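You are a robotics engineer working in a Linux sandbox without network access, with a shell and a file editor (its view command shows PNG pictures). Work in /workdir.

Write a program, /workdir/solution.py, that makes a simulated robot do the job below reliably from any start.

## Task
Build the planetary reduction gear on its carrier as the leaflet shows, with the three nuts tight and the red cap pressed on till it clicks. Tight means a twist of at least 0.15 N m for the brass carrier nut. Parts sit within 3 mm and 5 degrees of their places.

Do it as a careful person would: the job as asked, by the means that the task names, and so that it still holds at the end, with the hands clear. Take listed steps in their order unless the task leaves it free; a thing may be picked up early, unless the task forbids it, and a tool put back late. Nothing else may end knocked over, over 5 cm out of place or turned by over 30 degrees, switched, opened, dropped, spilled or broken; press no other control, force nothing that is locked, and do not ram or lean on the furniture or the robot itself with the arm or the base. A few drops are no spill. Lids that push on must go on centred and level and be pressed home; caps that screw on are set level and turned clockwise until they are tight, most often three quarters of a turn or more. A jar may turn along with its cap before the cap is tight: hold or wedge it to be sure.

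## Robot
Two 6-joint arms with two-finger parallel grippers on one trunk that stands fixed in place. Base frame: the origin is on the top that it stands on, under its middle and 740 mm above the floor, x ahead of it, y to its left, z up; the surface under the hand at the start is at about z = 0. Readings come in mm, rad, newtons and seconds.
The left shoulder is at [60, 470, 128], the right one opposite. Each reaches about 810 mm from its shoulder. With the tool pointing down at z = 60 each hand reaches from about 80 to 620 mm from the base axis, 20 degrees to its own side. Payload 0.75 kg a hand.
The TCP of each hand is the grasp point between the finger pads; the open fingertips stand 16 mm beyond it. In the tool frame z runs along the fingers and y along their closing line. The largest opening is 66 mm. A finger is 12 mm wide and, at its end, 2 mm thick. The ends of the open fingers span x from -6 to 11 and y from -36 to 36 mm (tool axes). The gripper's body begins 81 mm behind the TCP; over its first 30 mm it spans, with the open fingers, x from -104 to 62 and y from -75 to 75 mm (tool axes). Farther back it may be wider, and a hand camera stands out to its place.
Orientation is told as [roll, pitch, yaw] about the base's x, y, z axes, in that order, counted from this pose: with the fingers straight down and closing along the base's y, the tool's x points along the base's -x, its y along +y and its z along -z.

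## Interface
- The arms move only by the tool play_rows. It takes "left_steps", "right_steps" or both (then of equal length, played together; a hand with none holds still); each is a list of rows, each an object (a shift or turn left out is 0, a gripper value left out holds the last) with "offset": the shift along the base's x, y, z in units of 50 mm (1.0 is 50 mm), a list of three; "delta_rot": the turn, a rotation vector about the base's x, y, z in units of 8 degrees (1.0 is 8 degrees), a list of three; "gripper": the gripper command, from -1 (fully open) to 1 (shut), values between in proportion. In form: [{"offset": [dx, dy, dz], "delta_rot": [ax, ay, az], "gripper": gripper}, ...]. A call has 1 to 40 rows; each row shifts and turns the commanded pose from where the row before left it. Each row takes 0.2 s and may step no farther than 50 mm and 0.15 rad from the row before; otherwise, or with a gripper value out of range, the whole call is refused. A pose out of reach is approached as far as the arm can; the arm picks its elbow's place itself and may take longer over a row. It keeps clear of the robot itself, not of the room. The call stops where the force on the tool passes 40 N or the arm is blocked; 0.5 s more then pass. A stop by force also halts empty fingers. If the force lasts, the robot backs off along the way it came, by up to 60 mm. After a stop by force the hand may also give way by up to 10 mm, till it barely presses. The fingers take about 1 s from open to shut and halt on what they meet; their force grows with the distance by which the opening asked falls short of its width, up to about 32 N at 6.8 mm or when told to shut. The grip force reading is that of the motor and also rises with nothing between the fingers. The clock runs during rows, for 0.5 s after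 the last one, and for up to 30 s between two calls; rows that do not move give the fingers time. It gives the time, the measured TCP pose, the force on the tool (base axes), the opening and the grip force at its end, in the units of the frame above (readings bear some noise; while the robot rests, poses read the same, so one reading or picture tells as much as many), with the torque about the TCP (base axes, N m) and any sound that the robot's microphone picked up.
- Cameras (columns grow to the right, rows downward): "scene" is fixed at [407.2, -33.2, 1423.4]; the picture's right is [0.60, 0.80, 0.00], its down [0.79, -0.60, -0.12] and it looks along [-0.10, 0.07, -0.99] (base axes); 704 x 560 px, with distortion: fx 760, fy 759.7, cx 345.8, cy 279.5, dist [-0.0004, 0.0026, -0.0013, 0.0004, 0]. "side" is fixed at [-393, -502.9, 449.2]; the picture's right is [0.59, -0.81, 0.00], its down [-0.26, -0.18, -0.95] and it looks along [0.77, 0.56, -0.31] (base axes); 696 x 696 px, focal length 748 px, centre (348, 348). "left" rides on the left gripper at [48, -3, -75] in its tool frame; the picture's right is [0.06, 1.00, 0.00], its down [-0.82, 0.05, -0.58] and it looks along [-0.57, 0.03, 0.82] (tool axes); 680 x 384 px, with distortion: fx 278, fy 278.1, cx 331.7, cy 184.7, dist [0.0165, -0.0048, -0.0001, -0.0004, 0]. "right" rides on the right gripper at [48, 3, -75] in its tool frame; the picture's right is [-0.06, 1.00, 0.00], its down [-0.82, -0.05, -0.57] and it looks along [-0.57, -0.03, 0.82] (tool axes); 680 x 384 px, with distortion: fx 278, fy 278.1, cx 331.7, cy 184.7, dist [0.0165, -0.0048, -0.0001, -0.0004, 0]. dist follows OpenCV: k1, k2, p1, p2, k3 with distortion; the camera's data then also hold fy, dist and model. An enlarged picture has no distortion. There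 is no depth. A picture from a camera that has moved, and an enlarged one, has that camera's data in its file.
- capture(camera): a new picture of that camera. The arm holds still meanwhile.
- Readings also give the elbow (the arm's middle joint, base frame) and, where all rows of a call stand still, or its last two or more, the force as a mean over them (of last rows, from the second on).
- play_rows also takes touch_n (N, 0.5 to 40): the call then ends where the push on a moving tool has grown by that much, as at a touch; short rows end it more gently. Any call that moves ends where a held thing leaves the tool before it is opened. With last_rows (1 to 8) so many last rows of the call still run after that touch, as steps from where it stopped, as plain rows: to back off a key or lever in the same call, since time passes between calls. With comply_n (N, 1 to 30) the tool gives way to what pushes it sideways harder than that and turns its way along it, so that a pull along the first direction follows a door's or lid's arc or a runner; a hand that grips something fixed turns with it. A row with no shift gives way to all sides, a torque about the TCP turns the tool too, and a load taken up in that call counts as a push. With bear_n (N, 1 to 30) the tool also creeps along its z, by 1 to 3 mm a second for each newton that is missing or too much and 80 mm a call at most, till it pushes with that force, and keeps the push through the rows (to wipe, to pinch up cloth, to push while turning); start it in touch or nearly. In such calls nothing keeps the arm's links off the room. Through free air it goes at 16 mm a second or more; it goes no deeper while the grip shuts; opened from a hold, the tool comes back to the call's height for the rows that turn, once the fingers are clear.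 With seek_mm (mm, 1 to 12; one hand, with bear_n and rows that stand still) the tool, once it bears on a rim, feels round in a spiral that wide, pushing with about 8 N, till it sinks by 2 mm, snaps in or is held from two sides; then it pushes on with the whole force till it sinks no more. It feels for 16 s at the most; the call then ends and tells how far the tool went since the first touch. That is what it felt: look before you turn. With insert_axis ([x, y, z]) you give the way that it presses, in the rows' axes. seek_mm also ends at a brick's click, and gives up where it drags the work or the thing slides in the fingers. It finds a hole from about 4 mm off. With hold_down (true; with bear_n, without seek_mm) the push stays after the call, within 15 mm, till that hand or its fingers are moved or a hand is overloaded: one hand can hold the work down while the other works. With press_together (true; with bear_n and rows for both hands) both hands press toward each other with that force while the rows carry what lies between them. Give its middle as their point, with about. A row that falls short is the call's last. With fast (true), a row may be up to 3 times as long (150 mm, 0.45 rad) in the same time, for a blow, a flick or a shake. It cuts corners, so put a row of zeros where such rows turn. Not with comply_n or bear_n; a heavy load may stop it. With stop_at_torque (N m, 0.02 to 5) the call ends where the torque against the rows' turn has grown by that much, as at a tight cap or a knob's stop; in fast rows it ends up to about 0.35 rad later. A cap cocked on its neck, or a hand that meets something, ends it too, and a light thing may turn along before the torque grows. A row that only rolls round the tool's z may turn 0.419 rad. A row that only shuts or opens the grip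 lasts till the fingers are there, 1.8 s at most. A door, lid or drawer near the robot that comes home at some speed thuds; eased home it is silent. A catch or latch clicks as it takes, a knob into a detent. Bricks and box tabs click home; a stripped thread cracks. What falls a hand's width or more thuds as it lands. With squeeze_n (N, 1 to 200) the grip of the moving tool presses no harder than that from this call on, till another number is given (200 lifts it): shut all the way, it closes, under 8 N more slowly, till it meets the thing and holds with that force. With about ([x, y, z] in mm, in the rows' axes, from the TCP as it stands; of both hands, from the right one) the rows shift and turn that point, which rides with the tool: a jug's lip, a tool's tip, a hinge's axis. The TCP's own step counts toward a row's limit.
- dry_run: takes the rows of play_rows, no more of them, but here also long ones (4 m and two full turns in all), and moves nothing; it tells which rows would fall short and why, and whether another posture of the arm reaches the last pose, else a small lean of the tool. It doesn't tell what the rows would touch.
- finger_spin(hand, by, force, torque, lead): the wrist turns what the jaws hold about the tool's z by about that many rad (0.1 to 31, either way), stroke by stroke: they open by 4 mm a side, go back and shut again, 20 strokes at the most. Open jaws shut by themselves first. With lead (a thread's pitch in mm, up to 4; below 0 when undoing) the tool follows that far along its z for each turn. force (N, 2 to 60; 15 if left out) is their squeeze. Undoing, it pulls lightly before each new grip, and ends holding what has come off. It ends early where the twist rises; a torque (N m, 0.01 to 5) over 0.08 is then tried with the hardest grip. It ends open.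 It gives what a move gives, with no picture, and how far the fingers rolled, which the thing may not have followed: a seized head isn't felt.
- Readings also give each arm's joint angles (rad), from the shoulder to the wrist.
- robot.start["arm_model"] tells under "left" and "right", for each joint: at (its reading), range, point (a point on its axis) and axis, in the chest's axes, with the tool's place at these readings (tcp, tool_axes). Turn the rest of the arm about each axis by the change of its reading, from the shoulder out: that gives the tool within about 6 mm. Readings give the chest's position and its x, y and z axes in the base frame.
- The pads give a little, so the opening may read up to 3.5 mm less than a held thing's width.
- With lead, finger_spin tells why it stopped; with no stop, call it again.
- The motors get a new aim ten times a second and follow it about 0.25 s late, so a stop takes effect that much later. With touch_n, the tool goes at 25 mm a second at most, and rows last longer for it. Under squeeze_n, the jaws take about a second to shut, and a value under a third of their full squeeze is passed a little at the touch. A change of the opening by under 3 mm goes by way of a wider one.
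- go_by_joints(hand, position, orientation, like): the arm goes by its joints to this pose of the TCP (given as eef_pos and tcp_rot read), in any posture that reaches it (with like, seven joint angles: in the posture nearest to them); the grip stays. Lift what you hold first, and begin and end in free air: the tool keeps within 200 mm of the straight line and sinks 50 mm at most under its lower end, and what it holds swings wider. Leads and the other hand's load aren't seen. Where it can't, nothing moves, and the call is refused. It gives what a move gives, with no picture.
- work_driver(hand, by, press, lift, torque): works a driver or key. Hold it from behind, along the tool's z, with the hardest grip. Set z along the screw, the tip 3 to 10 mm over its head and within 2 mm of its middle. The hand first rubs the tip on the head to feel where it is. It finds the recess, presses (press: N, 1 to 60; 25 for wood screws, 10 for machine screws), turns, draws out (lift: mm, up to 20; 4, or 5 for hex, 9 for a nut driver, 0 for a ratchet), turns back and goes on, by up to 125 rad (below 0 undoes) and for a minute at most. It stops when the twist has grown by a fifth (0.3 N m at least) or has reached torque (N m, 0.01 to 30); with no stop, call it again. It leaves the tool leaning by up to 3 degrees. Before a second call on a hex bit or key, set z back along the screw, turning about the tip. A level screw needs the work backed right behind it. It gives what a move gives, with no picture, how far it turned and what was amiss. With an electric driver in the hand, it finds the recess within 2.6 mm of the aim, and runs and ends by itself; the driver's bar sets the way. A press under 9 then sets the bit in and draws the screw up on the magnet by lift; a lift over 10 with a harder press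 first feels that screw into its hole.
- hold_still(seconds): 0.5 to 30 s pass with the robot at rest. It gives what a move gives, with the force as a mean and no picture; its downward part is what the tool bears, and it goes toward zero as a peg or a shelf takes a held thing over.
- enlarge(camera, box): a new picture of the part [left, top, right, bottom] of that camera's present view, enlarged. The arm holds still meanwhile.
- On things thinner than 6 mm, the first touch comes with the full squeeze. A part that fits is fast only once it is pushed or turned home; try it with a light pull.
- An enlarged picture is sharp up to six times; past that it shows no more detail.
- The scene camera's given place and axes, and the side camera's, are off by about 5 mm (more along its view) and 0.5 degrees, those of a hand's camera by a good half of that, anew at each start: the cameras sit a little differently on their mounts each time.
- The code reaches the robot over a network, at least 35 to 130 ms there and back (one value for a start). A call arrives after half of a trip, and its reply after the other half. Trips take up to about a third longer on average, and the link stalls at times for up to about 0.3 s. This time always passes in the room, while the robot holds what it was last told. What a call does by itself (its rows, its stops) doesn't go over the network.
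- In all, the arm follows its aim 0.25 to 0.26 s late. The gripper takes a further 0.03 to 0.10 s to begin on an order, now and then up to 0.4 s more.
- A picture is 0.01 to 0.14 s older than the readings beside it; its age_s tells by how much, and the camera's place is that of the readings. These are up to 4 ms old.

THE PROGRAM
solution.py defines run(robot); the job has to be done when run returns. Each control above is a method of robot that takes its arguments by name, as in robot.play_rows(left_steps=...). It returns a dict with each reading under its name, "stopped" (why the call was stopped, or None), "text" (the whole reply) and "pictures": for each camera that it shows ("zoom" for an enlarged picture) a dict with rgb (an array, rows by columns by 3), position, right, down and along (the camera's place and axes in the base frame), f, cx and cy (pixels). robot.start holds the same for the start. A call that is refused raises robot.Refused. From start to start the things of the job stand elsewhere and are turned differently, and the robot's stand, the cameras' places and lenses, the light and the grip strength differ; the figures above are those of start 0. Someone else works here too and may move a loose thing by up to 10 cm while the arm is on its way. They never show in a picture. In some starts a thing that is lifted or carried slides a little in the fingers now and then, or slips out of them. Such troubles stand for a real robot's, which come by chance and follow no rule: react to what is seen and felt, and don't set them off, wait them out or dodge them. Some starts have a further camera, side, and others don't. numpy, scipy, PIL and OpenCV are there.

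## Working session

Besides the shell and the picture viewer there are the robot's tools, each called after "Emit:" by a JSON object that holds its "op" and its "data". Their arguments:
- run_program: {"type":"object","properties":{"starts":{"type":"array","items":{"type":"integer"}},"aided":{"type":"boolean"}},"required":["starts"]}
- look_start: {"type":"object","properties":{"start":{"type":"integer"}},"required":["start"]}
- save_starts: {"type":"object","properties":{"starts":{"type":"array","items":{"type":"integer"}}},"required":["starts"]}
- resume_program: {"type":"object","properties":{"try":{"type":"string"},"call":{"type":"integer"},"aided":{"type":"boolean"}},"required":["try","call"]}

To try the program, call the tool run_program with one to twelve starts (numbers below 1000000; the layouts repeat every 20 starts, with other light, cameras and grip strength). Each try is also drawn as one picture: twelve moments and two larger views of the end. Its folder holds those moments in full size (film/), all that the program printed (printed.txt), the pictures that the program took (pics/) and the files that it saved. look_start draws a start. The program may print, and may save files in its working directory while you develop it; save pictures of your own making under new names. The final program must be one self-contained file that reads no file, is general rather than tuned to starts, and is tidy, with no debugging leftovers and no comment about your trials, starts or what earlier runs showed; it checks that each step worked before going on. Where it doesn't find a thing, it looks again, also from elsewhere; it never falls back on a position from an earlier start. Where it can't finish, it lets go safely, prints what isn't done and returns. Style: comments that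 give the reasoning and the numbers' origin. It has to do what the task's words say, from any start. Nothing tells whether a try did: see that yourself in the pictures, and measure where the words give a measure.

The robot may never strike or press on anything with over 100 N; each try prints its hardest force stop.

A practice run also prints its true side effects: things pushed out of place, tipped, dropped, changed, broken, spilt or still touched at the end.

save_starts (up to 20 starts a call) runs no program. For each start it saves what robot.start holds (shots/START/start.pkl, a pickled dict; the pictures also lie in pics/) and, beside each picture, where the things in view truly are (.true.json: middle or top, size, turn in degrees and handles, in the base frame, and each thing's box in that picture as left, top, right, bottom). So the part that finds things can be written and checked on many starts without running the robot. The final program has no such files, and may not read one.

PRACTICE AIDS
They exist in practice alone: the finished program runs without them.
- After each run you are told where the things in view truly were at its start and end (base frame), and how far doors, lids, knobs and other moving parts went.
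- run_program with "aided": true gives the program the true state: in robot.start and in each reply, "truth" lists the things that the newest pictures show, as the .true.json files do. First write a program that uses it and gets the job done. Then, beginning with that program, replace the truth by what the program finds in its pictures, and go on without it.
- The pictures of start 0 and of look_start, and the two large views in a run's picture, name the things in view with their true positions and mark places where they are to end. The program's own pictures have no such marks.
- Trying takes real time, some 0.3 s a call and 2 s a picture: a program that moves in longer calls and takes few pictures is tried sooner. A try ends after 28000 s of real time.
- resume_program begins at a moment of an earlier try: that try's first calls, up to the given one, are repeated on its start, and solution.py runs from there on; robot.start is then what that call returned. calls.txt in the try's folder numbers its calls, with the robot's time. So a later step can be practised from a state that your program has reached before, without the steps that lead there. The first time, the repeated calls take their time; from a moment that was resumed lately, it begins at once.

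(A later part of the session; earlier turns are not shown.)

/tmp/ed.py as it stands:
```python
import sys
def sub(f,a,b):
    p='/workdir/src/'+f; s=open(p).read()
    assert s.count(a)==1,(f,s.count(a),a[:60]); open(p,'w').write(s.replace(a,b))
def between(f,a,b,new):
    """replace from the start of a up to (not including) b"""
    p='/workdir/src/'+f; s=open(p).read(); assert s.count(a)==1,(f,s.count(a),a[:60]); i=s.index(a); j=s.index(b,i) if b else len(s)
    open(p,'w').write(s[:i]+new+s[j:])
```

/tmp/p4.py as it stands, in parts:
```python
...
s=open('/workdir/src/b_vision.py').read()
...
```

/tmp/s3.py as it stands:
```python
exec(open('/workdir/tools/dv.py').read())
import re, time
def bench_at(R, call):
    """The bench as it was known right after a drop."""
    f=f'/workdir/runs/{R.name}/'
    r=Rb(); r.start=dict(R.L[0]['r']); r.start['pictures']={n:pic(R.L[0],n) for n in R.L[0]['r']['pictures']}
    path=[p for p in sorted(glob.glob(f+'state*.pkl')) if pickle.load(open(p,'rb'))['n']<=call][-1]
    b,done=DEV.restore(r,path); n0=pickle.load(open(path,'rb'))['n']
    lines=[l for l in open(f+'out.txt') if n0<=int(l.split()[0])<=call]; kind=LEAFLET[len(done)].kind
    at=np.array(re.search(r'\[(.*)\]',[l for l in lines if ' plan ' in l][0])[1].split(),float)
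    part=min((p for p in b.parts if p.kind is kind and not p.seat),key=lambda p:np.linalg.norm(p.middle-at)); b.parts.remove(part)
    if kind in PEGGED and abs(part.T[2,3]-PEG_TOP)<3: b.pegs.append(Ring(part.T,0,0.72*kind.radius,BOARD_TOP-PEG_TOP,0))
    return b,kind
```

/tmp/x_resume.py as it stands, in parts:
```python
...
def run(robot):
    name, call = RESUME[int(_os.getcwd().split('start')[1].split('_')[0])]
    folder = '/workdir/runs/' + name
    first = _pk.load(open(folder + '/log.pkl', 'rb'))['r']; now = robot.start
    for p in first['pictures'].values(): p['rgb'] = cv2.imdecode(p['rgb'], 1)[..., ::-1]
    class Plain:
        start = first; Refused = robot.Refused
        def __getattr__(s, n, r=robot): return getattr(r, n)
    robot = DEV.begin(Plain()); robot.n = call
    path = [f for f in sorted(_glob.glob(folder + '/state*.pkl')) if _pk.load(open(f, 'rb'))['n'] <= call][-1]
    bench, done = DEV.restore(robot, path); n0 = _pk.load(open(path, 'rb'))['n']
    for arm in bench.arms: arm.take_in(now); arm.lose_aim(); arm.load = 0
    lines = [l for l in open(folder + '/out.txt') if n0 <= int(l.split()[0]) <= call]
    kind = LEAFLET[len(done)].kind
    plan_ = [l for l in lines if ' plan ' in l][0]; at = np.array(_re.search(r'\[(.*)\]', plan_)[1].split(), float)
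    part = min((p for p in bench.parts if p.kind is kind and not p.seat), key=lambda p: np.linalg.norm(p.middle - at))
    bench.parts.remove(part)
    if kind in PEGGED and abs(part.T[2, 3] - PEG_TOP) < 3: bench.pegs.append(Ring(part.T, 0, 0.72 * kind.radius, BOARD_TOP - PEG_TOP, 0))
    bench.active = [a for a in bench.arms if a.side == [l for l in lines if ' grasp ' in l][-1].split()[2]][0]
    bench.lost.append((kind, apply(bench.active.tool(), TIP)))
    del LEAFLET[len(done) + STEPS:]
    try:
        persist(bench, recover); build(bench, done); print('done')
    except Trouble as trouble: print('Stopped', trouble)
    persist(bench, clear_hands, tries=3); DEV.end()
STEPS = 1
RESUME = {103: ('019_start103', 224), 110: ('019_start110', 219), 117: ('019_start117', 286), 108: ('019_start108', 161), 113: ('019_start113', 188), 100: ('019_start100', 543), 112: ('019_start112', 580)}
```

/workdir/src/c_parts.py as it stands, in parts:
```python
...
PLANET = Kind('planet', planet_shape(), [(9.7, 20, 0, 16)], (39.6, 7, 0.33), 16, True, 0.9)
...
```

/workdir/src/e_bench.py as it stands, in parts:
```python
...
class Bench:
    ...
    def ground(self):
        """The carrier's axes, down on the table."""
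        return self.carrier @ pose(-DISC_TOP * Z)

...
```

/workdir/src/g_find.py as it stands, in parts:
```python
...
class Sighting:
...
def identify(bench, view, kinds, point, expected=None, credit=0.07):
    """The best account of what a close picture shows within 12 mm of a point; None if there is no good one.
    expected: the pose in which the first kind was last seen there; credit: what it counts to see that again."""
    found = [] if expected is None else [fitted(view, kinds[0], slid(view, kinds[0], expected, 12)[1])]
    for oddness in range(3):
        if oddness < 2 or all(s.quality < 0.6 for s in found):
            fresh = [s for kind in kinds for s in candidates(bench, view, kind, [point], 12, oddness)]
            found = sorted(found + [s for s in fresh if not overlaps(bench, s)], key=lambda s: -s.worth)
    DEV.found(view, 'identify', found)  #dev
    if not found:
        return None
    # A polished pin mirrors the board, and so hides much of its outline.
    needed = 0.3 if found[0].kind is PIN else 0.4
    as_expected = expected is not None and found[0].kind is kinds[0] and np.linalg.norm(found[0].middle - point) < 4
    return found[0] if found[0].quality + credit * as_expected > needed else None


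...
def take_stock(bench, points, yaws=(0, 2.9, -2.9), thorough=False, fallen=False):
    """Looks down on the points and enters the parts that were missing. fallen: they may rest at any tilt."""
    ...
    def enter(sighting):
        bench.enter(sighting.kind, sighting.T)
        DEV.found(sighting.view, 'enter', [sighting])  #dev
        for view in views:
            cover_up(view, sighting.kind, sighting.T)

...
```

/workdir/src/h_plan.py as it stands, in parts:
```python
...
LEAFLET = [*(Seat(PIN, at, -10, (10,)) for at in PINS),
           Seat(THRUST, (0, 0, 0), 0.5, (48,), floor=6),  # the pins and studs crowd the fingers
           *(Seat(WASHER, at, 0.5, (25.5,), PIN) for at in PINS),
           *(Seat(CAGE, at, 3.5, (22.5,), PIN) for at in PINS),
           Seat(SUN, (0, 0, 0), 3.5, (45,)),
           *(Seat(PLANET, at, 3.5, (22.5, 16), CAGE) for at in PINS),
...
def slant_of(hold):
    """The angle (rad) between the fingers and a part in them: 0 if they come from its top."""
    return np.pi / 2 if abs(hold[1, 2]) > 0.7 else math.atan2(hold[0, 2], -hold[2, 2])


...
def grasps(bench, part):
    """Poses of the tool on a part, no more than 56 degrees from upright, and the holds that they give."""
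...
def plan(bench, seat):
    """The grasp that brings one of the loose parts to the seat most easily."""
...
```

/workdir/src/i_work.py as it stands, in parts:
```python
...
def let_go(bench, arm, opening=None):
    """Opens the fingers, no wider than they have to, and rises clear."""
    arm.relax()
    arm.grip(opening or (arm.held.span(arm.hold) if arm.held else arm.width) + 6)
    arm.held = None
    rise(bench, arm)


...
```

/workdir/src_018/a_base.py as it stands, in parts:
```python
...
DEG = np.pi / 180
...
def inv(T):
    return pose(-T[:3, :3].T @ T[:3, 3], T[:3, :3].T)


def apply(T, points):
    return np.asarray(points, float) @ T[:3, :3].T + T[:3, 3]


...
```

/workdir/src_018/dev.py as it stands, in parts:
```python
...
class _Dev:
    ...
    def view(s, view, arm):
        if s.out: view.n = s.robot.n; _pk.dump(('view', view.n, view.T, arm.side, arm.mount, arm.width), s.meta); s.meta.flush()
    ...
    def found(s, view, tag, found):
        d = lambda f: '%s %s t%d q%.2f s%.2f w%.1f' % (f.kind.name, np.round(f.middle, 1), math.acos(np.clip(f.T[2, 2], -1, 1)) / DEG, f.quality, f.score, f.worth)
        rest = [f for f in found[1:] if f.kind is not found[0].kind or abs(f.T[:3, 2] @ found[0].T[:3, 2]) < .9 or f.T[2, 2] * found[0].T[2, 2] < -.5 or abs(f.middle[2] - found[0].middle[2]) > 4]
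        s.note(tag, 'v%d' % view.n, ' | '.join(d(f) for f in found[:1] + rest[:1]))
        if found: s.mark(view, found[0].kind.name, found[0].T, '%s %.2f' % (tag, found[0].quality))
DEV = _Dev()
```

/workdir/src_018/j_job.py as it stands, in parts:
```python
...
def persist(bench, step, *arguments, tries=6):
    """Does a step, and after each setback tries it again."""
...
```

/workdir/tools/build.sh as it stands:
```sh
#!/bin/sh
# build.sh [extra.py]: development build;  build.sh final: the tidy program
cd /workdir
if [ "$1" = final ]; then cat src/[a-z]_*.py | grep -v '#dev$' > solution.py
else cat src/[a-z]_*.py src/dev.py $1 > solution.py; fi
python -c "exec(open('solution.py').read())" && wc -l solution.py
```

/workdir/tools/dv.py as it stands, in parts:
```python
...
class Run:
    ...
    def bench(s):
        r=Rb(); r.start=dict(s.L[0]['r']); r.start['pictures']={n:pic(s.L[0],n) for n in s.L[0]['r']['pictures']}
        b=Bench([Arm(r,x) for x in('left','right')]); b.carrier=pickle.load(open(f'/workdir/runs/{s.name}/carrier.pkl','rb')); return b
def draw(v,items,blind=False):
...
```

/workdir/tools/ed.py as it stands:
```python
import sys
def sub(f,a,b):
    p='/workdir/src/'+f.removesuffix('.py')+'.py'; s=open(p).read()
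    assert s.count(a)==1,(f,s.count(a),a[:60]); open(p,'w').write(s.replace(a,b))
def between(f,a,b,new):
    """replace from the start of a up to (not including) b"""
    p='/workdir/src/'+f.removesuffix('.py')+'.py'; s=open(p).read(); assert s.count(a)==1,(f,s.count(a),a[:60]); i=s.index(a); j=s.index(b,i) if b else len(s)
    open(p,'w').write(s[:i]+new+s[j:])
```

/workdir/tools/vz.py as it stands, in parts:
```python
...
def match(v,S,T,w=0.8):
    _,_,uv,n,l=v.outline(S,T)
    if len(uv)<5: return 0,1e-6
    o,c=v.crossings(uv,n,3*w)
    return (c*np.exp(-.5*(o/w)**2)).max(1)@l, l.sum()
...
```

Emit:
{"op": "resume_program", "data": {"try": "019_start113", "call": 188}}

```text
start 113: the program ran to its end; ended at 474 s after 38 calls; force stops 0; side effects: none; picture: runs/022_start113/film.png
truly, at the start (base frame, mm): planet pin middle [464.0, -212.0, 30.0], turned -136.0 degrees; brass planet washer middle [295.0, -55.0, 23.0], turned -90.0 degrees; needle roller cage middle [197.0, -14.0, 20.0], turned -43.0 degrees; planet gear middle [136.0, 73.0, 8.0], turned -169.0 degrees; planet pin middle [185.0, 202.0, 30.0], turned -61.0 degrees; brass planet washer middle [295.0, -113.0, 23.0], turned -90.0 degrees; needle roller cage middle [339.0, 175.0, 20.0], turned -49.0 degrees; planet gear middle [301.0, 401.0, 20.0], turned -105.0 degrees; planet pin middle [422.0, -180.0, 30.0], turned -51.0 degrees; brass planet washer middle [295.0, -171.0, 23.0], turned -90.0 degrees; needle roller cage middle [185.0, 313.0, 20.0], turned -14.0 degrees; planet gear middle [239.0, 319.0, 20.0], turned -141.0 degrees; copper thrust ring middle [420.0, 35.0, 23.0], turned -90.0 degrees; sun gear middle [435.0, 139.0, 29.0], turned -132.0 degrees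; annulus gear middle [397.0, 280.0, 22.0], turned -90.0 degrees; carrier cover middle [403.0, -85.0, 30.0], turned -90.0 degrees
truly, at the end (base frame, mm): planet pin middle [240.0, 115.0, 50.0], turned -24.0 degrees; brass planet washer middle [295.0, -55.0, 23.0], turned -90.0 degrees; needle roller cage middle [197.0, -13.0, 20.0], turned -37.0 degrees; planet gear middle [136.0, 73.0, 8.0], turned -169.0 degrees; planet pin middle [300.0, 80.0, 50.0], turned 38.0 degrees; brass planet washer middle [295.0, -113.0, 23.0], turned -90.0 degrees; needle roller cage middle [339.0, 175.0, 20.0], turned -49.0 degrees; planet gear middle [301.0, 401.0, 20.0], turned -105.0 degrees; planet pin middle [240.0, 45.0, 50.0], turned 67.0 degrees; brass planet washer middle [295.0, -171.0, 23.0], turned -90.0 degrees; needle roller cage middle [185.0, 313.0, 20.0], turned -14.0 degrees; planet gear middle [239.0, 319.0, 20.0], turned -141.0 degrees; copper thrust ring middle [420.0, 35.0, 23.0], turned -90.0 degrees; sun gear middle [435.0, 139.0, 29.0], turned -132.0 degrees; annulus gear middle [397.0, 280.0, 22.0], turned -90.0 degrees; carrier cover middle [403.0, -85.0, 30.0], turned -90.0 degrees
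done
calls 226 clock 473.9 wall 189
```

Emit:
{"op": "resume_program", "data": {"try": "019_start112", "call": 580}}

```text
start 112: the program ran to its end; ended at 1183 s after 37 calls; force stops 0; side effects: none; picture: runs/023_start112/film.png
truly, at the start (base frame, mm): planet pin middle [257.0, -252.0, 30.0], turned -112.0 degrees; brass planet washer middle [295.0, -55.0, 23.0], turned -90.0 degrees; needle roller cage middle [220.0, 358.0, 20.0], turned -163.0 degrees; planet gear middle [322.0, 386.0, 20.0], turned 89.0 degrees; planet pin middle [135.0, -115.0, 18.0], turned -122.0 degrees; brass planet washer middle [295.0, -113.0, 23.0], turned -90.0 degrees; needle roller cage middle [363.0, 37.0, 20.0], turned 116.0 degrees; planet gear middle [199.0, 455.0, 18.0], turned 102.0 degrees; planet pin middle [328.0, -105.0, 30.0], turned -76.0 degrees; brass planet washer middle [295.0, -171.0, 23.0], turned -90.0 degrees; needle roller cage middle [297.0, 280.0, 20.0], turned -170.0 degrees; planet gear middle [136.0, 86.0, 8.0], turned 98.0 degrees; copper thrust ring middle [420.0, 35.0, 23.0], turned -90.0 degrees; sun gear middle [375.0, 117.0, 29.0], turned -16.0 degrees; annulus gear middle [397.0, 280.0, 22.0], turned -90.0 degrees; carrier cover middle [403.0, -85.0, 30.0], turned -90.0 degrees
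truly, at the end (base frame, mm): planet pin middle [240.0, 115.0, 50.0], turned 33.0 degrees; brass planet washer middle [301.0, 81.0, 44.0], turned -149.0 degrees; needle roller cage middle [240.0, 45.0, 53.0], turned 110.0 degrees; planet gear middle [300.0, 81.0, 53.0], turned 144.0 degrees; planet pin middle [240.0, 45.0, 50.0], turned 62.0 degrees; brass planet washer middle [240.0, 115.0, 44.0], turned -82.0 degrees; needle roller cage middle [240.0, 115.0, 53.0], turned 81.0 degrees; planet gear middle [199.0, 455.0, 18.0], turned 102.0 degrees; planet pin middle [300.0, 80.0, 50.0], turned 167.0 degrees; brass planet washer middle [240.0, 46.0, 44.0], turned 112.0 degrees; needle roller cage middle [300.0, 81.0, 53.0], turned -136.0 degrees; planet gear middle [331.0, 33.0, 31.0], turned -3.0 degrees; copper thrust ring middle [260.0, 80.0, 44.0], turned -40.0 degrees; sun gear middle [260.0, 80.0, 62.0], turned -177.0 degrees; annulus gear middle [397.0, 280.0, 22.0], turned -90.0 degrees; carrier cover middle [403.0, -85.0, 30.0], turned -90.0 degrees
done
calls 617 clock 1182.8 wall 169
```

```bash
cd /workdir; for r in runs/021_* runs/022_* runs/023_*; do echo $r; grep -v "^[0-9]*   " $r/out.txt | cut -c1-190 | head -30; done
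```

```text
runs/021_start108
168 doubtful v168 pin [334.  200.1  17.8] t95 q0.27 s0.54 w0.0
170 identify v170 
170 doubtful v166 pin [221.4  54.8  15.9] t47 q0.38 s0.47 w1.2
172 identify v172 pin [221.7  54.1  14.2] t48 q0.42 s0.49 w1.9 | pin [224.1  54.3  16.9] t17 q0.12 s0.23 w-1.4
172 enter v172 pin [221.7  54.1  14.2] t48 q0.42 s0.49 w1.9
172 ==== step 2 pin clock 358.2 wall 108 cpu 56
172 plan pin 3.33 [221.66  54.13  14.19] left
174 identify v174 pin [222.3  53.7  14.8] t46 q0.43 s0.52 w1.7 | pin [226.1  68.1  18.5] t89 q0.12 s0.21 w-1.3
174 identify v174 pin [222.3  53.7  14.8] t46 q0.43 s0.52 w1.7 | pin [226.1  68.1  18.5] t89 q0.12 s0.21 w-1.3
174 grasp left pin 0.98 26 tilt 28.51 slant 18.0 [-1.03  0.79  1.25 -0.39  1.32  2.16]
180 insert left pin tilt 17.86 [-1.21  0.56  1.35  0.38  1.26  1.31] [ 0.58 -0.46  0.88]
192 confirm v192 pin 0.49 0.8 4 [-0.02 -0.07  0.9   0.66  0.19  0.  ]
193 ==== end clock 409.3 wall 173 cpu 65
runs/022_start113
195 doubtful v193 pin [195.9 -43.6  17.9] t90 q0.35 s0.42 w0.1
198 identify v198 pin [191.4 -39.7  26.3] t56 q0.30 s0.43 w0.5 | pin [193.2 -40.5  18.9] t87 q0.18 s0.25 w-0.7
198 doubtful v195 pin [238.8  14.5  46.9] t92 q0.23 s0.44 w-0.5
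201 identify v201 planet [235.9  15.5  60.6] t86 q0.13 s0.36 w-2.1
201 doubtful v193 pin [192.2 -40.3  28.3] t56 q0.30 s0.47 w-0.4
204 identify v204 pin [191.4 -39.7  26.5] t56 q0.38 s0.43 w1.4 | pin [193.2 -40.8  18.9] t87 q0.21 s0.26 w-0.5
204 enter v204 pin [191.4 -39.7  26.5] t56 q0.38 s0.43 w1.4
204 ==== step 2 pin clock 419.5 wall 122 cpu 64
204 plan pin 3.38 [191.45 -39.74  26.52] left
207 identify v207 pin [192.6 -40.3  26.4] t56 q0.42 s0.52 w1.7 | pin [197.5 -32.1  17.4] t89 q0.17 s0.24 w-0.9
207 identify v207 pin [192.6 -40.3  26.4] t56 q0.42 s0.52 w1.7 | nut [196.7 -31.   21.4] t1 q0.19 s0.24 w-0.8
207 grasp left pin 0.46 26 tilt 29.91 slant 27.0 [-1.19  0.65  1.46 -0.5   0.74  1.1 ]
213 insert left pin tilt 27.22 [-1.38  0.71  1.13  0.5   1.5   1.16] [ 0.14 -0.79 -0.83]
225 confirm v225 pin 0.71 1.0 1 [ 0.12 -0.01  0.72  0.31  0.51  0.  ]
226 ==== end clock 473.9 wall 189 cpu 72
runs/023_start112
587 doubtful v587 planet [465.4 -18.6  20.1] t50 q0.23 s0.45 w-0.7
590 identify v590 nut [478.3 -11.6  10.3] t92 q0.25 s0.49 w-0.0 | cage [464.  -15.7  21.2] t88 q0.15 s0.28 w-1.3
590 doubtful v585 planet [323.8  34.3  33.9] t47 q0.34 s0.53 w1.3
593 identify v593 planet [325.2  33.9  33.2] t44 q0.45 s0.59 w4.0 | cage [320.7  42.2  23.8] t80 q0.27 s0.42 w0.2
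593 enter v593 planet [325.2  33.9  33.2] t44 q0.45 s0.59 w4.0
593 ==== step 11 planet clock 1135.1 wall 112 cpu 75
593 plan planet 5.64 [316.28 387.62  19.85] left
595 identify v595 planet [316.4 387.1  18.9] t0 q0.82 s0.88 w9.9
595 grasp left planet 0.33 53.6 tilt 9.26 slant 9.0 [-0.39  0.24  2.03  0.1   0.99  0.53]
601 insert left planet tilt 8.96 [-0.96  0.65  1.17 -0.14  1.4  -0.91] [-1.28 -0.38  0.07]
616 confirm v616 planet 0.58 0.95 1 [ 0.33  1.05  1.59  0.65 -1.47  0.58]
617 ==== end clock 1182.8 wall 169 cpu 78
```

```bash
cd /workdir; sed -i 's/^STEPS = 1/STEPS = 3/' /tmp/x_resume.py; tools/build.sh /tmp/x_resume.py
```

```text
2503 solution.py
```

Emit:
{"op": "resume_program", "data": {"try": "019_start112", "call": 580}}

```text
start 112: the program ran to its end; ended at 1403 s after 141 calls; force stops 0; side effects: none; picture: runs/024_start112/film.png
truly, at the start (base frame, mm): planet pin middle [257.0, -252.0, 30.0], turned -112.0 degrees; brass planet washer middle [295.0, -55.0, 23.0], turned -90.0 degrees; needle roller cage middle [220.0, 358.0, 20.0], turned -163.0 degrees; planet gear middle [322.0, 386.0, 20.0], turned 89.0 degrees; planet pin middle [135.0, -115.0, 18.0], turned -122.0 degrees; brass planet washer middle [295.0, -113.0, 23.0], turned -90.0 degrees; needle roller cage middle [363.0, 37.0, 20.0], turned 116.0 degrees; planet gear middle [199.0, 455.0, 18.0], turned 102.0 degrees; planet pin middle [328.0, -105.0, 30.0], turned -76.0 degrees; brass planet washer middle [295.0, -171.0, 23.0], turned -90.0 degrees; needle roller cage middle [297.0, 280.0, 20.0], turned -170.0 degrees; planet gear middle [136.0, 86.0, 8.0], turned 98.0 degrees; copper thrust ring middle [420.0, 35.0, 23.0], turned -90.0 degrees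; sun gear middle [375.0, 117.0, 29.0], turned -16.0 degrees; annulus gear middle [397.0, 280.0, 22.0], turned -90.0 degrees; carrier cover middle [403.0, -85.0, 30.0], turned -90.0 degrees
truly, at the end (base frame, mm): planet pin middle [240.0, 115.0, 50.0], turned 26.0 degrees; brass planet washer middle [301.0, 81.0, 44.0], turned -149.0 degrees; needle roller cage middle [240.0, 45.0, 53.0], turned 111.0 degrees; planet gear middle [300.0, 81.0, 53.0], turned 143.0 degrees; planet pin middle [240.0, 45.0, 50.0], turned 62.0 degrees; brass planet washer middle [240.0, 115.0, 44.0], turned -82.0 degrees; needle roller cage middle [240.0, 114.0, 53.0], turned 73.0 degrees; planet gear middle [240.0, 114.0, 53.0], turned -104.0 degrees; planet pin middle [300.0, 80.0, 50.0], turned 167.0 degrees; brass planet washer middle [240.0, 46.0, 44.0], turned 112.0 degrees; needle roller cage middle [300.0, 80.0, 53.0], turned -137.0 degrees; planet gear middle [240.0, 45.0, 53.0], turned 51.0 degrees; sun gear middle [260.0, 80.0, 62.0], turned -177.0 degrees; annulus gear middle [397.0, 280.0, 22.0], turned -90.0 degrees; carrier cover middle [403.0, -85.0, 30.0], turned -90.0 degrees; brass carrier nut middle [155.0, -74.0, 10.0], turned 53.0 degrees
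done
calls 721 clock 1402.9 wall 730
```

```bash
cd /workdir; for r in runs/024_*; do echo $r; grep -v "^[0-9]*   " $r/out.txt | cut -c1-190 | tail -n +10 | head -40; done
```

```text
runs/024_start112
636 identify v636 planet [316.4 387.   19.1] t0 q0.79 s0.85 w9.5
636 grasp left planet 0.31 53.6 tilt 9.3 slant 9.0 [-0.39  0.24  2.03  0.1   0.99  0.53]
642 insert left planet tilt 8.98 [-0.96  0.65  1.16 -0.13  1.41 -0.91] [-1.68  0.86  1.64]
657 confirm v657 planet 0.56 0.95 1 [ 0.03  0.77  2.2   1.25 -0.69  0.67]
657 ==== step 12 planet clock 1269.1 wall 529 cpu 310
658 plan planet 8.29 [193.07 456.39  17.36] left
660 identify v660 planet [192.5 457.3  17.3] t35 q0.76 s0.83 w9.1 | planet [193.2 456.2   8.9] t0 q0.17 s0.26 w-1.4
661 grasp left planet 1.85 53.6 tilt 32.63 slant 18.0 [ 0.4   0.09  2.37 -0.35  1.16  1.12]
668 insert left planet tilt 18.15 [-1.17  0.2   1.83  0.13  0.78  2.73] [-0.   -0.34  2.29]
683 confirm v683 planet 0.85 0.92 1 [ 0.17  0.43 -0.06 -1.05 -3.26 -0.06]
683 ==== step 13 planet clock 1318.6 wall 618 cpu 313
683 plan planet 8.55 [325.26  33.88  32.54] right
687 identify v687 planet [326.3  33.   31.4] t43 q0.59 s0.69 w5.5
687 grasp right planet 0.57 53.6 tilt 26.37 slant -18.0 [0.92 1.01 0.79 0.44 1.3  1.22]
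696 set down right [115.34 100.76   0.  ] [ 0. -0.  1.] 0 [0.29 0.92 0.03]
699 plan planet 5.59 [115.63 101.68   8.  ] left
702 identify v702 planet [114.7 100.5   9.5] t0 q0.74 s0.79 w8.7
702 grasp left planet 0.14 53.6 tilt 9.54 slant 9.0 [-1.36  0.54  1.63 -0.13  1.08 -0.64]
708 insert left planet tilt 8.9 [-1.24  0.68  1.12  0.11  1.43  0.8 ] [ 0.11 -0.17  0.47]
720 confirm v720 planet 0.75 0.95 1 [ -0.34  -0.42   0.33  -1.74   0.05 -22.02]
721 ==== end clock 1402.9 wall 730 cpu 317
```

```bash
cd /workdir; grep -v "^[0-9]*   " runs/024_start112/out.txt | cut -c1-190 | head -10
```

```text
587 doubtful v585 planet [323.8  34.6  33.8] t48 q0.37 s0.58 w1.9
589 identify v589 planet [325.2  33.8  33.5] t44 q0.43 s0.59 w3.6 | cage [320.9  41.8  23. ] t79 q0.25 s0.40 w-0.0
628 doubtful v606 planet [ 319.6 -313.4   18.6] t56 q0.23 s0.45 w-1.7
631 identify v631 nut [ 316.9 -318.6   13. ] t104 q0.20 s0.52 w-0.5 | pin [ 331.8 -329.     5.8] t92 q0.17 s0.32 w-0.9
631 doubtful v594 planet [324.8  33.   32.3] t44 q0.42 s0.53 w2.9
634 identify v634 planet [325.3  33.9  32.5] t44 q0.48 s0.59 w3.7 | planet [338.5  27.8  30.5] t78 q0.26 s0.40 w0.2
634 enter v634 planet [325.3  33.9  32.5] t44 q0.48 s0.59 w3.7
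634 ==== step 11 planet clock 1224.4 wall 469 cpu 308
634 plan planet 5.64 [316.28 387.62  19.85] left
636 identify v636 planet [316.4 387.   19.1] t0 q0.79 s0.85 w9.5
```

Emit:
{"op": "resume_program", "data": {"try": "019_start100", "call": 543}}

```text
start 100: the program ran to its end; ended at 1640 s after 286 calls; force stops 0; side effects: none; picture: runs/025_start100/film.png
truly, at the start (base frame, mm): planet pin middle [500.0, -156.0, 18.0], turned 43.0 degrees; brass planet washer middle [295.0, -5.0, 23.0], turned -90.0 degrees; needle roller cage middle [193.0, 386.0, 20.0], turned 65.0 degrees; planet gear middle [290.0, 464.0, 20.0], turned 129.0 degrees; planet pin middle [184.0, -14.0, 30.0], turned 88.0 degrees; brass planet washer middle [295.0, -63.0, 23.0], turned -90.0 degrees; needle roller cage middle [371.0, 94.0, 20.0], turned 3.0 degrees; planet gear middle [292.0, 381.0, 20.0], turned 65.0 degrees; planet pin middle [376.0, -178.0, 30.0], turned 28.0 degrees; brass planet washer middle [295.0, -121.0, 23.0], turned -90.0 degrees; needle roller cage middle [154.0, 251.0, 9.0], turned -92.0 degrees; planet gear middle [217.0, 461.0, 20.0], turned 38.0 degrees; copper thrust ring middle [420.0, 85.0, 23.0], turned -90.0 degrees; sun gear middle [420.0, 175.0, 29.0], turned -90.0 degrees; annulus gear middle [397.0, 330.0, 22.0], turned -90.0 degrees; carrier cover middle [403.0, -35.0, 30.0], turned -90.0 degrees
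truly, at the end (base frame, mm): planet pin middle [239.0, 165.0, 50.0], turned -175.0 degrees; brass planet washer middle [301.0, 129.0, 44.0], turned -154.0 degrees; needle roller cage middle [240.0, 164.0, 53.0], turned 146.0 degrees; planet gear middle [240.0, 163.0, 53.0], turned 3.0 degrees; planet pin middle [301.0, 130.0, 50.0], turned 6.0 degrees; brass planet washer middle [239.0, 165.0, 44.0], turned -70.0 degrees; needle roller cage middle [301.0, 129.0, 53.0], turned -133.0 degrees; planet gear middle [302.0, 130.0, 53.0], turned 92.0 degrees; planet pin middle [240.0, 95.0, 50.0], turned 13.0 degrees; brass planet washer middle [241.0, 95.0, 44.0], turned 43.0 degrees; needle roller cage middle [240.0, 94.0, 53.0], turned -28.0 degrees; planet gear middle [480.0, 188.0, 30.0], turned -17.0 degrees; copper thrust ring middle [260.0, 130.0, 44.0], turned 27.0 degrees; sun gear middle [260.0, 129.0, 62.0], turned 151.0 degrees; annulus gear middle [397.0, 330.0, 22.0], turned -90.0 degrees; carrier cover middle [403.0, -35.0, 30.0], turned -90.0 degrees
Stopped no planet is to be found
calls 829 clock 1639.9 wall 2558
```

```bash
cd /workdir; for r in runs/025_*; do echo $r; grep -v "^[0-9]*   " $r/out.txt | cut -c1-170 | tail -n 36; done
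```

```text
runs/025_start100
589 doubtful v579 planet [653.5 338.   21.4] t69 q0.22 s0.57 w-1.0
591 identify v591 cage [666.9 330.1   9.3] t93 q0.29 s0.58 w0.6 | nut [664.  332.4  10.3] t93 q0.29 s0.56 w0.4
591 doubtful v560 planet [ 654.4 -102.1   20.9] t56 q0.21 s0.53 w-1.1
594 identify v594 pin [648.7 -88.5   6. ] t89 q0.15 s0.29 w-1.1 | cage [666.7 -93.9  12.3] t64 q0.16 s0.42 w-1.2
594 doubtful v571 planet [198.2 389.7  33.5] t67 q0.27 s0.65 w-1.4
598 identify v598 planet [189.5 400.4  34.4] t65 q0.09 s0.16 w-2.5
598 doubtful v564 planet [ 360.  -309.2   20.5] t82 q0.21 s0.32 w-2.1
601 identify v601 cage [ 355.  -300.4    9. ] t89 q0.19 s0.37 w-0.8 | pin [ 352.5 -309.8   16.1] t51 q0.17 s0.29 w-0.8
678 doubtful v621 planet [ 327.3 -263.1   18.8] t58 q0.23 s0.45 w-1.9
681 identify v681 pin [ 339.1 -276.6    5.6] t90 q0.13 s0.23 w-1.3 | cage [ 336.6 -261.5   12.2] t75 q0.14 s0.40 w-1.3
681 doubtful v643 planet [484.4 183.5  24.8] t63 q0.35 s0.51 w-0.2
684 identify v684 planet [481.3 188.2  26.9] t69 q0.38 s0.43 w2.6 | nut [488.2 193.9  11.2] t94 q0.29 s0.57 w0.4
684 doubtful v634 planet [ 332.1 -284.1   22.6] t66 q0.27 s0.48 w-1.2
687 identify v687 cage [ 343.5 -274.8    9.1] t96 q0.23 s0.42 w-0.2 | pin [ 340.4 -289.1    6.5] t88 q0.18 s0.26 w-0.8
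687 doubtful v619 planet [ 358.  -303.8   19.6] t89 q0.25 s0.40 w-1.3
689 identify v689 pin [ 346.4 -302.6    6.1] t86 q0.17 s0.20 w-0.9 | pin [ 352.7 -309.4   15.8] t49 q0.16 s0.29 w-0.9
689 doubtful v630 planet [ 304.6 -337.4   20.3] t94 q0.25 s0.61 w-1.4
692 identify v692 nut [ 315.5 -329.6   10.7] t91 q0.21 s0.38 w-0.5 | nut [ 305.7 -336.2   13.2] t75 q0.17 s0.45 w-0.9
692 doubtful v632 planet [ 409.  -342.2   21.7] t64 q0.20 s0.45 w-1.6
694 identify v694 cage [ 407.4 -329.1    9.5] t100 q0.29 s0.45 w0.5 | pin [ 406.5 -337.3    5.7] t95 q0.16 s0.23 w-0.9
694 doubtful v619 planet [ 353.2 -282.8   19.7] t91 q0.20 s0.38 w-1.7
696 identify v696 cage [ 344.5 -273.5    9.2] t92 q0.22 s0.42 w-0.4 | nut [ 345.6 -275.5   10.4] t90 q0.20 s0.37 w-0.6
696 ==== step 13 planet clock 1389.9 wall 1568 cpu 1034
813 doubtful v810 planet [ 80.6 586.6  21.3] t72 q0.25 s0.61 w-0.5
816 identify v816 nut [ 67.1 582.1  10.4] t100 q0.24 s0.47 w-0.1 | pin [ 83.7 577.1   6. ] t89 q0.14 s0.28 w-1.2
816 doubtful v776 planet [482.  183.8  23.5] t65 q0.33 s0.53 w-0.5
818 identify v818 planet [480.  187.7  27.4] t69 q0.37 s0.45 w2.4 | nut [475.7 192.6  23.4] t93 q0.28 s0.45 w0.4
818 doubtful v769 planet [ 332.3 -283.9   22.7] t66 q0.26 s0.48 w-1.2
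821 identify v821 cage [ 343.1 -275.     9.1] t95 q0.23 s0.42 w-0.3 | nut [ 342.8 -277.5    8.3] t83 q0.20 s0.49 w-0.6
821 doubtful v754 planet [ 357.8 -303.7   19.8] t88 q0.25 s0.40 w-1.2
823 identify v823 nut [ 352.7 -303.1   10.1] t88 q0.20 s0.40 w-0.5 | nut [ 353.5 -310.9   13.9] t108 q0.20 s0.49 w-0.6
823 doubtful v765 planet [ 304.9 -337.7   20.3] t94 q0.25 s0.61 w-1.4
826 identify v826 nut [ 314.7 -333.8   13. ] t108 q0.21 s0.46 w-0.4 | nut [ 316.  -329.6   10.7] t91 q0.20 s0.37 w-0.6
826 doubtful v767 planet [ 409.1 -341.7   21.4] t64 q0.21 s0.44 w-1.5
828 identify v828 cage [ 407.7 -329.2    9.4] t100 q0.31 s0.47 w0.7 | pin [ 407.2 -337.3    5.4] t98 q0.21 s0.25 w-0.4
829 ==== end clock 1639.9 wall 2558 cpu 1678
```

```bash
cd /workdir; cat > /tmp/u5.py <<'EOF'
exec(open('/tmp/s3.py').read())
R=Run('019_start100'); b,kind=bench_at(R,543)
R2=Run('025_start100'); v=R2.view(818); T=v.T@[m for m in R2.marks[818] if 'identify' in m[2]][-1][1]
DEV.loud=1
part=b.enter(PLANET,T); seat=LEAFLET[13]
print(len(grasps(b,part)), apply(inv(b.ground@b.leaflet@b.LEAN),apply(T,PLANET.points))[:,0].max())
try:
    p,arm,G,hold=plan(b,seat); print(math.acos(-G[2,2])/DEG, slant_of(hold)/DEG)
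except Trouble as t: print(t)
cv2.imwrite('/workdir/view/a.png',np.hstack([draw(v,[]),draw(v,[(PLANET.shape,T,'')])])[...,::-1])
EOF
python /tmp/u5.py; grep -h "identify" runs/01[5-9]_*/out.txt runs/02*/out.txt | python -c "
import sys,re
for l in sys.stdin:
    m=re.match(r'\d+ identify v(\d+) ([a-z ]+?) \[(.*?)\] t(\d+) q([\d.]+) s([\d.]+) w([-\d.]+)',l)
    if m and float(m[5])<0.45 and float(m[7])>1.2 and m[2]!='pin': print(l[:90].rstrip())
"
```

```text
50 -3.670149754021679
plan planet 17.86 [479.95 187.71  27.38] left
20.64502583677284 90.0
592 identify v592 nut [337.  -19.8  23. ] t95 q0.37 s0.44 w1.3 | nut [345.6 -15.6  21.6] t
592 identify v592 nut [337.  -19.8  23. ] t95 q0.37 s0.44 w1.3 | cage [330.3 -24.4  23.6]
665 identify v665 nut [131.2  68.2  10.7] t93 q0.37 s0.56 w1.3 | nut [129.3  69.9  13.7] t
665 identify v665 nut [131.2  68.2  10.7] t93 q0.37 s0.56 w1.3 | nut [129.3  69.9  13.7] t
99 identify v99 cage [ 299.3 -265.9   12.5] t91 q0.40 s0.53 w2.0 | pin [ 296.9 -270.8    4
99 identify v99 nut [ 206.9 -306.7   11.4] t0 q0.40 s0.51 w1.9 | socket [ 207.2 -307.2
415 identify v415 nut [365.6  80.1  22.5] t0 q0.43 s0.48 w2.2 | nut [367.1  80.8  22.5] t9
415 identify v415 nut [365.6  80.1  22.5] t0 q0.43 s0.48 w2.2 | socket [368.2  79.7  15.2]
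589 identify v589 planet [325.2  33.8  33.5] t44 q0.43 s0.59 w3.6 | cage [320.9  41.8  23.
684 identify v684 planet [481.3 188.2  26.9] t69 q0.38 s0.43 w2.6 | nut [488.2 193.9  11.2
818 identify v818 planet [480.  187.7  27.4] t69 q0.37 s0.45 w2.4 | nut [475.7 192.6  23.4
```

View /workdir/view/a.png

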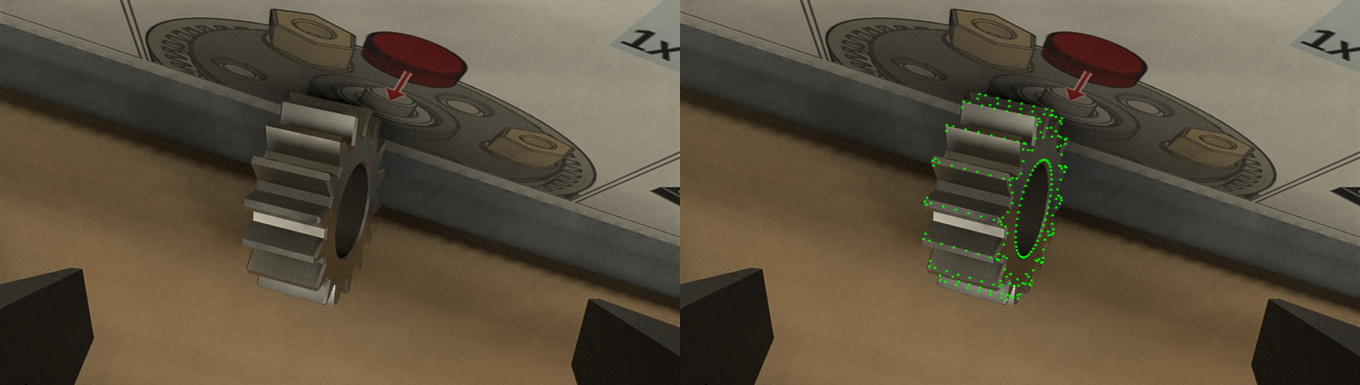

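```bash
cd /workdir; cat > /tmp/e4.py <<'EOF'
exec(open('/workdir/tools/ed.py').read())
sub('g_find','''    return found[0] if found[0].quality + credit * as_expected > needed else None
''','''    return found[0] if found[0].quality + credit * as_expected > needed or found[0].worth > 2.2 else None  # or a long outline
''')
EOF
python /tmp/e4.py; python - <<'EOF'
s=open('/tmp/x_resume.py').read()
s=s.replace("persist(bench, recover); build","let_go(bench, bench.active); bench.lost.clear(); take_stock(bench, [np.array([440., 188, 15])], (0, 2.9, -2.9), True, True); build")
open('/tmp/x_resume2.py','w').write(s.replace('STEPS = 3','STEPS = 1'))
EOF
tools/build.sh /tmp/x_resume2.py
```

```text
2503 solution.py
```

Emit:
{"op": "resume_program", "data": {"try": "019_start100", "call": 543}}

```text
start 100: the program ran to its end; ended at 1373 s after 178 calls; force stops 0; side effects: none; picture: runs/026_start100/film.png
truly, at the start (base frame, mm): planet pin middle [500.0, -156.0, 18.0], turned 43.0 degrees; brass planet washer middle [295.0, -5.0, 23.0], turned -90.0 degrees; needle roller cage middle [193.0, 386.0, 20.0], turned 65.0 degrees; planet gear middle [290.0, 464.0, 20.0], turned 129.0 degrees; planet pin middle [184.0, -14.0, 30.0], turned 88.0 degrees; brass planet washer middle [295.0, -63.0, 23.0], turned -90.0 degrees; needle roller cage middle [371.0, 94.0, 20.0], turned 3.0 degrees; planet gear middle [292.0, 381.0, 20.0], turned 65.0 degrees; planet pin middle [376.0, -178.0, 30.0], turned 28.0 degrees; brass planet washer middle [295.0, -121.0, 23.0], turned -90.0 degrees; needle roller cage middle [154.0, 251.0, 9.0], turned -92.0 degrees; planet gear middle [217.0, 461.0, 20.0], turned 38.0 degrees; copper thrust ring middle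 [420.0, 85.0, 23.0], turned -90.0 degrees; sun gear middle [420.0, 175.0, 29.0], turned -90.0 degrees; annulus gear middle [397.0, 330.0, 22.0], turned -90.0 degrees; carrier cover middle [403.0, -35.0, 30.0], turned -90.0 degrees
truly, at the end (base frame, mm): planet pin middle [240.0, 165.0, 50.0], turned -175.0 degrees; needle roller cage middle [240.0, 164.0, 53.0], turned 146.0 degrees; planet gear middle [240.0, 163.0, 53.0], turned 3.0 degrees; planet pin middle [301.0, 130.0, 50.0], turned 6.0 degrees; needle roller cage middle [301.0, 129.0, 53.0], turned -133.0 degrees; planet gear middle [302.0, 130.0, 53.0], turned 92.0 degrees; planet pin middle [240.0, 95.0, 50.0], turned 13.0 degrees; brass planet washer middle [240.0, 95.0, 44.0], turned 44.0 degrees; needle roller cage middle [240.0, 94.0, 53.0], turned -28.0 degrees; planet gear middle [240.0, 94.0, 53.0], turned 137.0 degrees; copper thrust ring middle [260.0, 130.0, 44.0], turned 27.0 degrees; sun gear middle [260.0, 129.0, 62.0], turned 151.0 degrees; annulus gear middle [397.0, 330.0, 22.0], turned -90.0 degrees; carrier cover middle [403.0, -35.0, 30.0], turned -90.0 degrees; brass carrier nut middle [304.0, -222.0, 22.0], turned -119.0 degrees; brass carrier nut middle [346.0, -132.0, 22.0], turned 68.0 degrees
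Setback: the planet lies otherwise than it seemed
done
calls 721 clock 1372.6 wall 1214
```

```bash
cd /workdir; for r in runs/026_*; do echo $r; grep -v "^[0-9]*   [cgs]" $r/out.txt | cut -c1-170 | head -n 46; done
```

```text
runs/026_start100
547 doubtful v547 planet [484.  189.5  21.2] t79 q0.30 s0.54 w-1.2
549 identify v549 nut [487.6 191.6  11.9] t100 q0.29 s0.56 w0.4 | planet [480.8 190.5  22.2] t80 q0.25 s0.41 w0.1
549 ==== step 13 planet clock 1044.0 wall 59 cpu 26
584   dry ok
587   dry ok
613   dry ok
637   dry ok
640   dry ok
643   dry ok
660   dry ok
663   dry ok
665 doubtful v630 planet [484.3 183.5  24.8] t63 q0.39 s0.56 w0.4
667 identify v667 planet [480.1 187.8  29.6] t69 q0.39 s0.44 w2.7 | nut [475.4 192.9  23.4] t92 q0.26 s0.44 w0.2
667 enter v667 planet [480.1 187.8  29.6] t69 q0.39 s0.44 w2.7
667 plan planet 16.57 [480.12 187.81  29.58] left
669 identify v669 planet [481.9 188.7  31.1] t72 q0.37 s0.48 w2.3
669 identify v669 planet [481.9 188.7  31.1] t72 q0.37 s0.48 w2.3 | cage [476.6 188.1  26.6] t69 q0.39 s0.50 w1.6
669 grasp left planet 2.0 30 tilt 17.89 slant 131.76 [-0.5   0.71  1.34 -0.29  0.93  2.7 ]
676   hold v676 planet 0.65 0.35 0.49 [-1.1  -0.55 -0.01  0.9   0.87 -8.67]
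678 set down left [376.45 196.3   32.  ] [ 0.5  -0.87  0.  ] 0 [0.16 0.14 1.19]
681 plan planet 11.38 [380.62 189.52  32.  ] left
683 identify v683 planet [380.3 190.3  33.4] t82 q0.37 s0.51 w2.5 | planet [381.9 194.4  18.1] t0 q0.09 s0.11 w-2.7
683 identify v683 planet [380.3 190.3  33.4] t82 q0.37 s0.51 w2.5 | cage [389.  198.1  22.9] t88 q0.38 s0.51 w1.7
683 SETBACK the planet lies otherwise than it seemed
685 plan planet 11.2 [380.28 190.32  33.4 ] left
687 identify v687 planet [380.8 188.3  33.5] t86 q0.44 s0.60 w3.2 | planet [376.4 184.6  20.1] t0 q0.09 s0.10 w-2.9
687 identify v687 planet [380.8 188.3  33.5] t86 q0.44 s0.60 w3.2 | cage [391.  191.8  22.1] t88 q0.37 s0.58 w1.3
687 grasp left planet 1.81 53.6 tilt 39.27 slant -54.0 [-0.58  0.32  2.09 -1.2   0.3  -1.54]
694   hold v694 planet 0.59 0.31 0.43 [-0.2  -0.04  1.19  0.54  2.85 10.68]
696 set down left [440.46 229.37  12.  ] [ 0. -0.  1.] 0 [ 0.56 -0.42  0.86]
699 plan planet 4.71 [441.03 228.95  20.  ] left
701 identify v701 planet [442.7 229.2  20.5] t0 q0.70 s0.75 w8.0
701 grasp left planet 0.2 53.6 tilt 8.92 slant 9.0 [-0.51  0.59  1.51 -0.13  0.95 -2.1 ]
708 insert left planet tilt 9.03 [-1.21  0.53  1.37  0.15  1.34  0.92] [-0.45 -0.06  1.  ]
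709   hold v709 planet 0.61 0.49 0.55 [ 0.07 -0.04  0.39  0.43 -0.4  -0.08]
716   hold v716 planet 0.67 0.58 0.61 [-0.36  0.03 -0.34  0.47  0.93 -0.12]
716   home True [ 0.02 -0.23 -0.19  0.41  0.78 -0.17]
720 confirm v720 planet 0.67 0.95 1 [-0.23 -0.25  1.07  0.33  1.37 -0.21]
721 ==== end clock 1372.6 wall 1214 cpu 618
```

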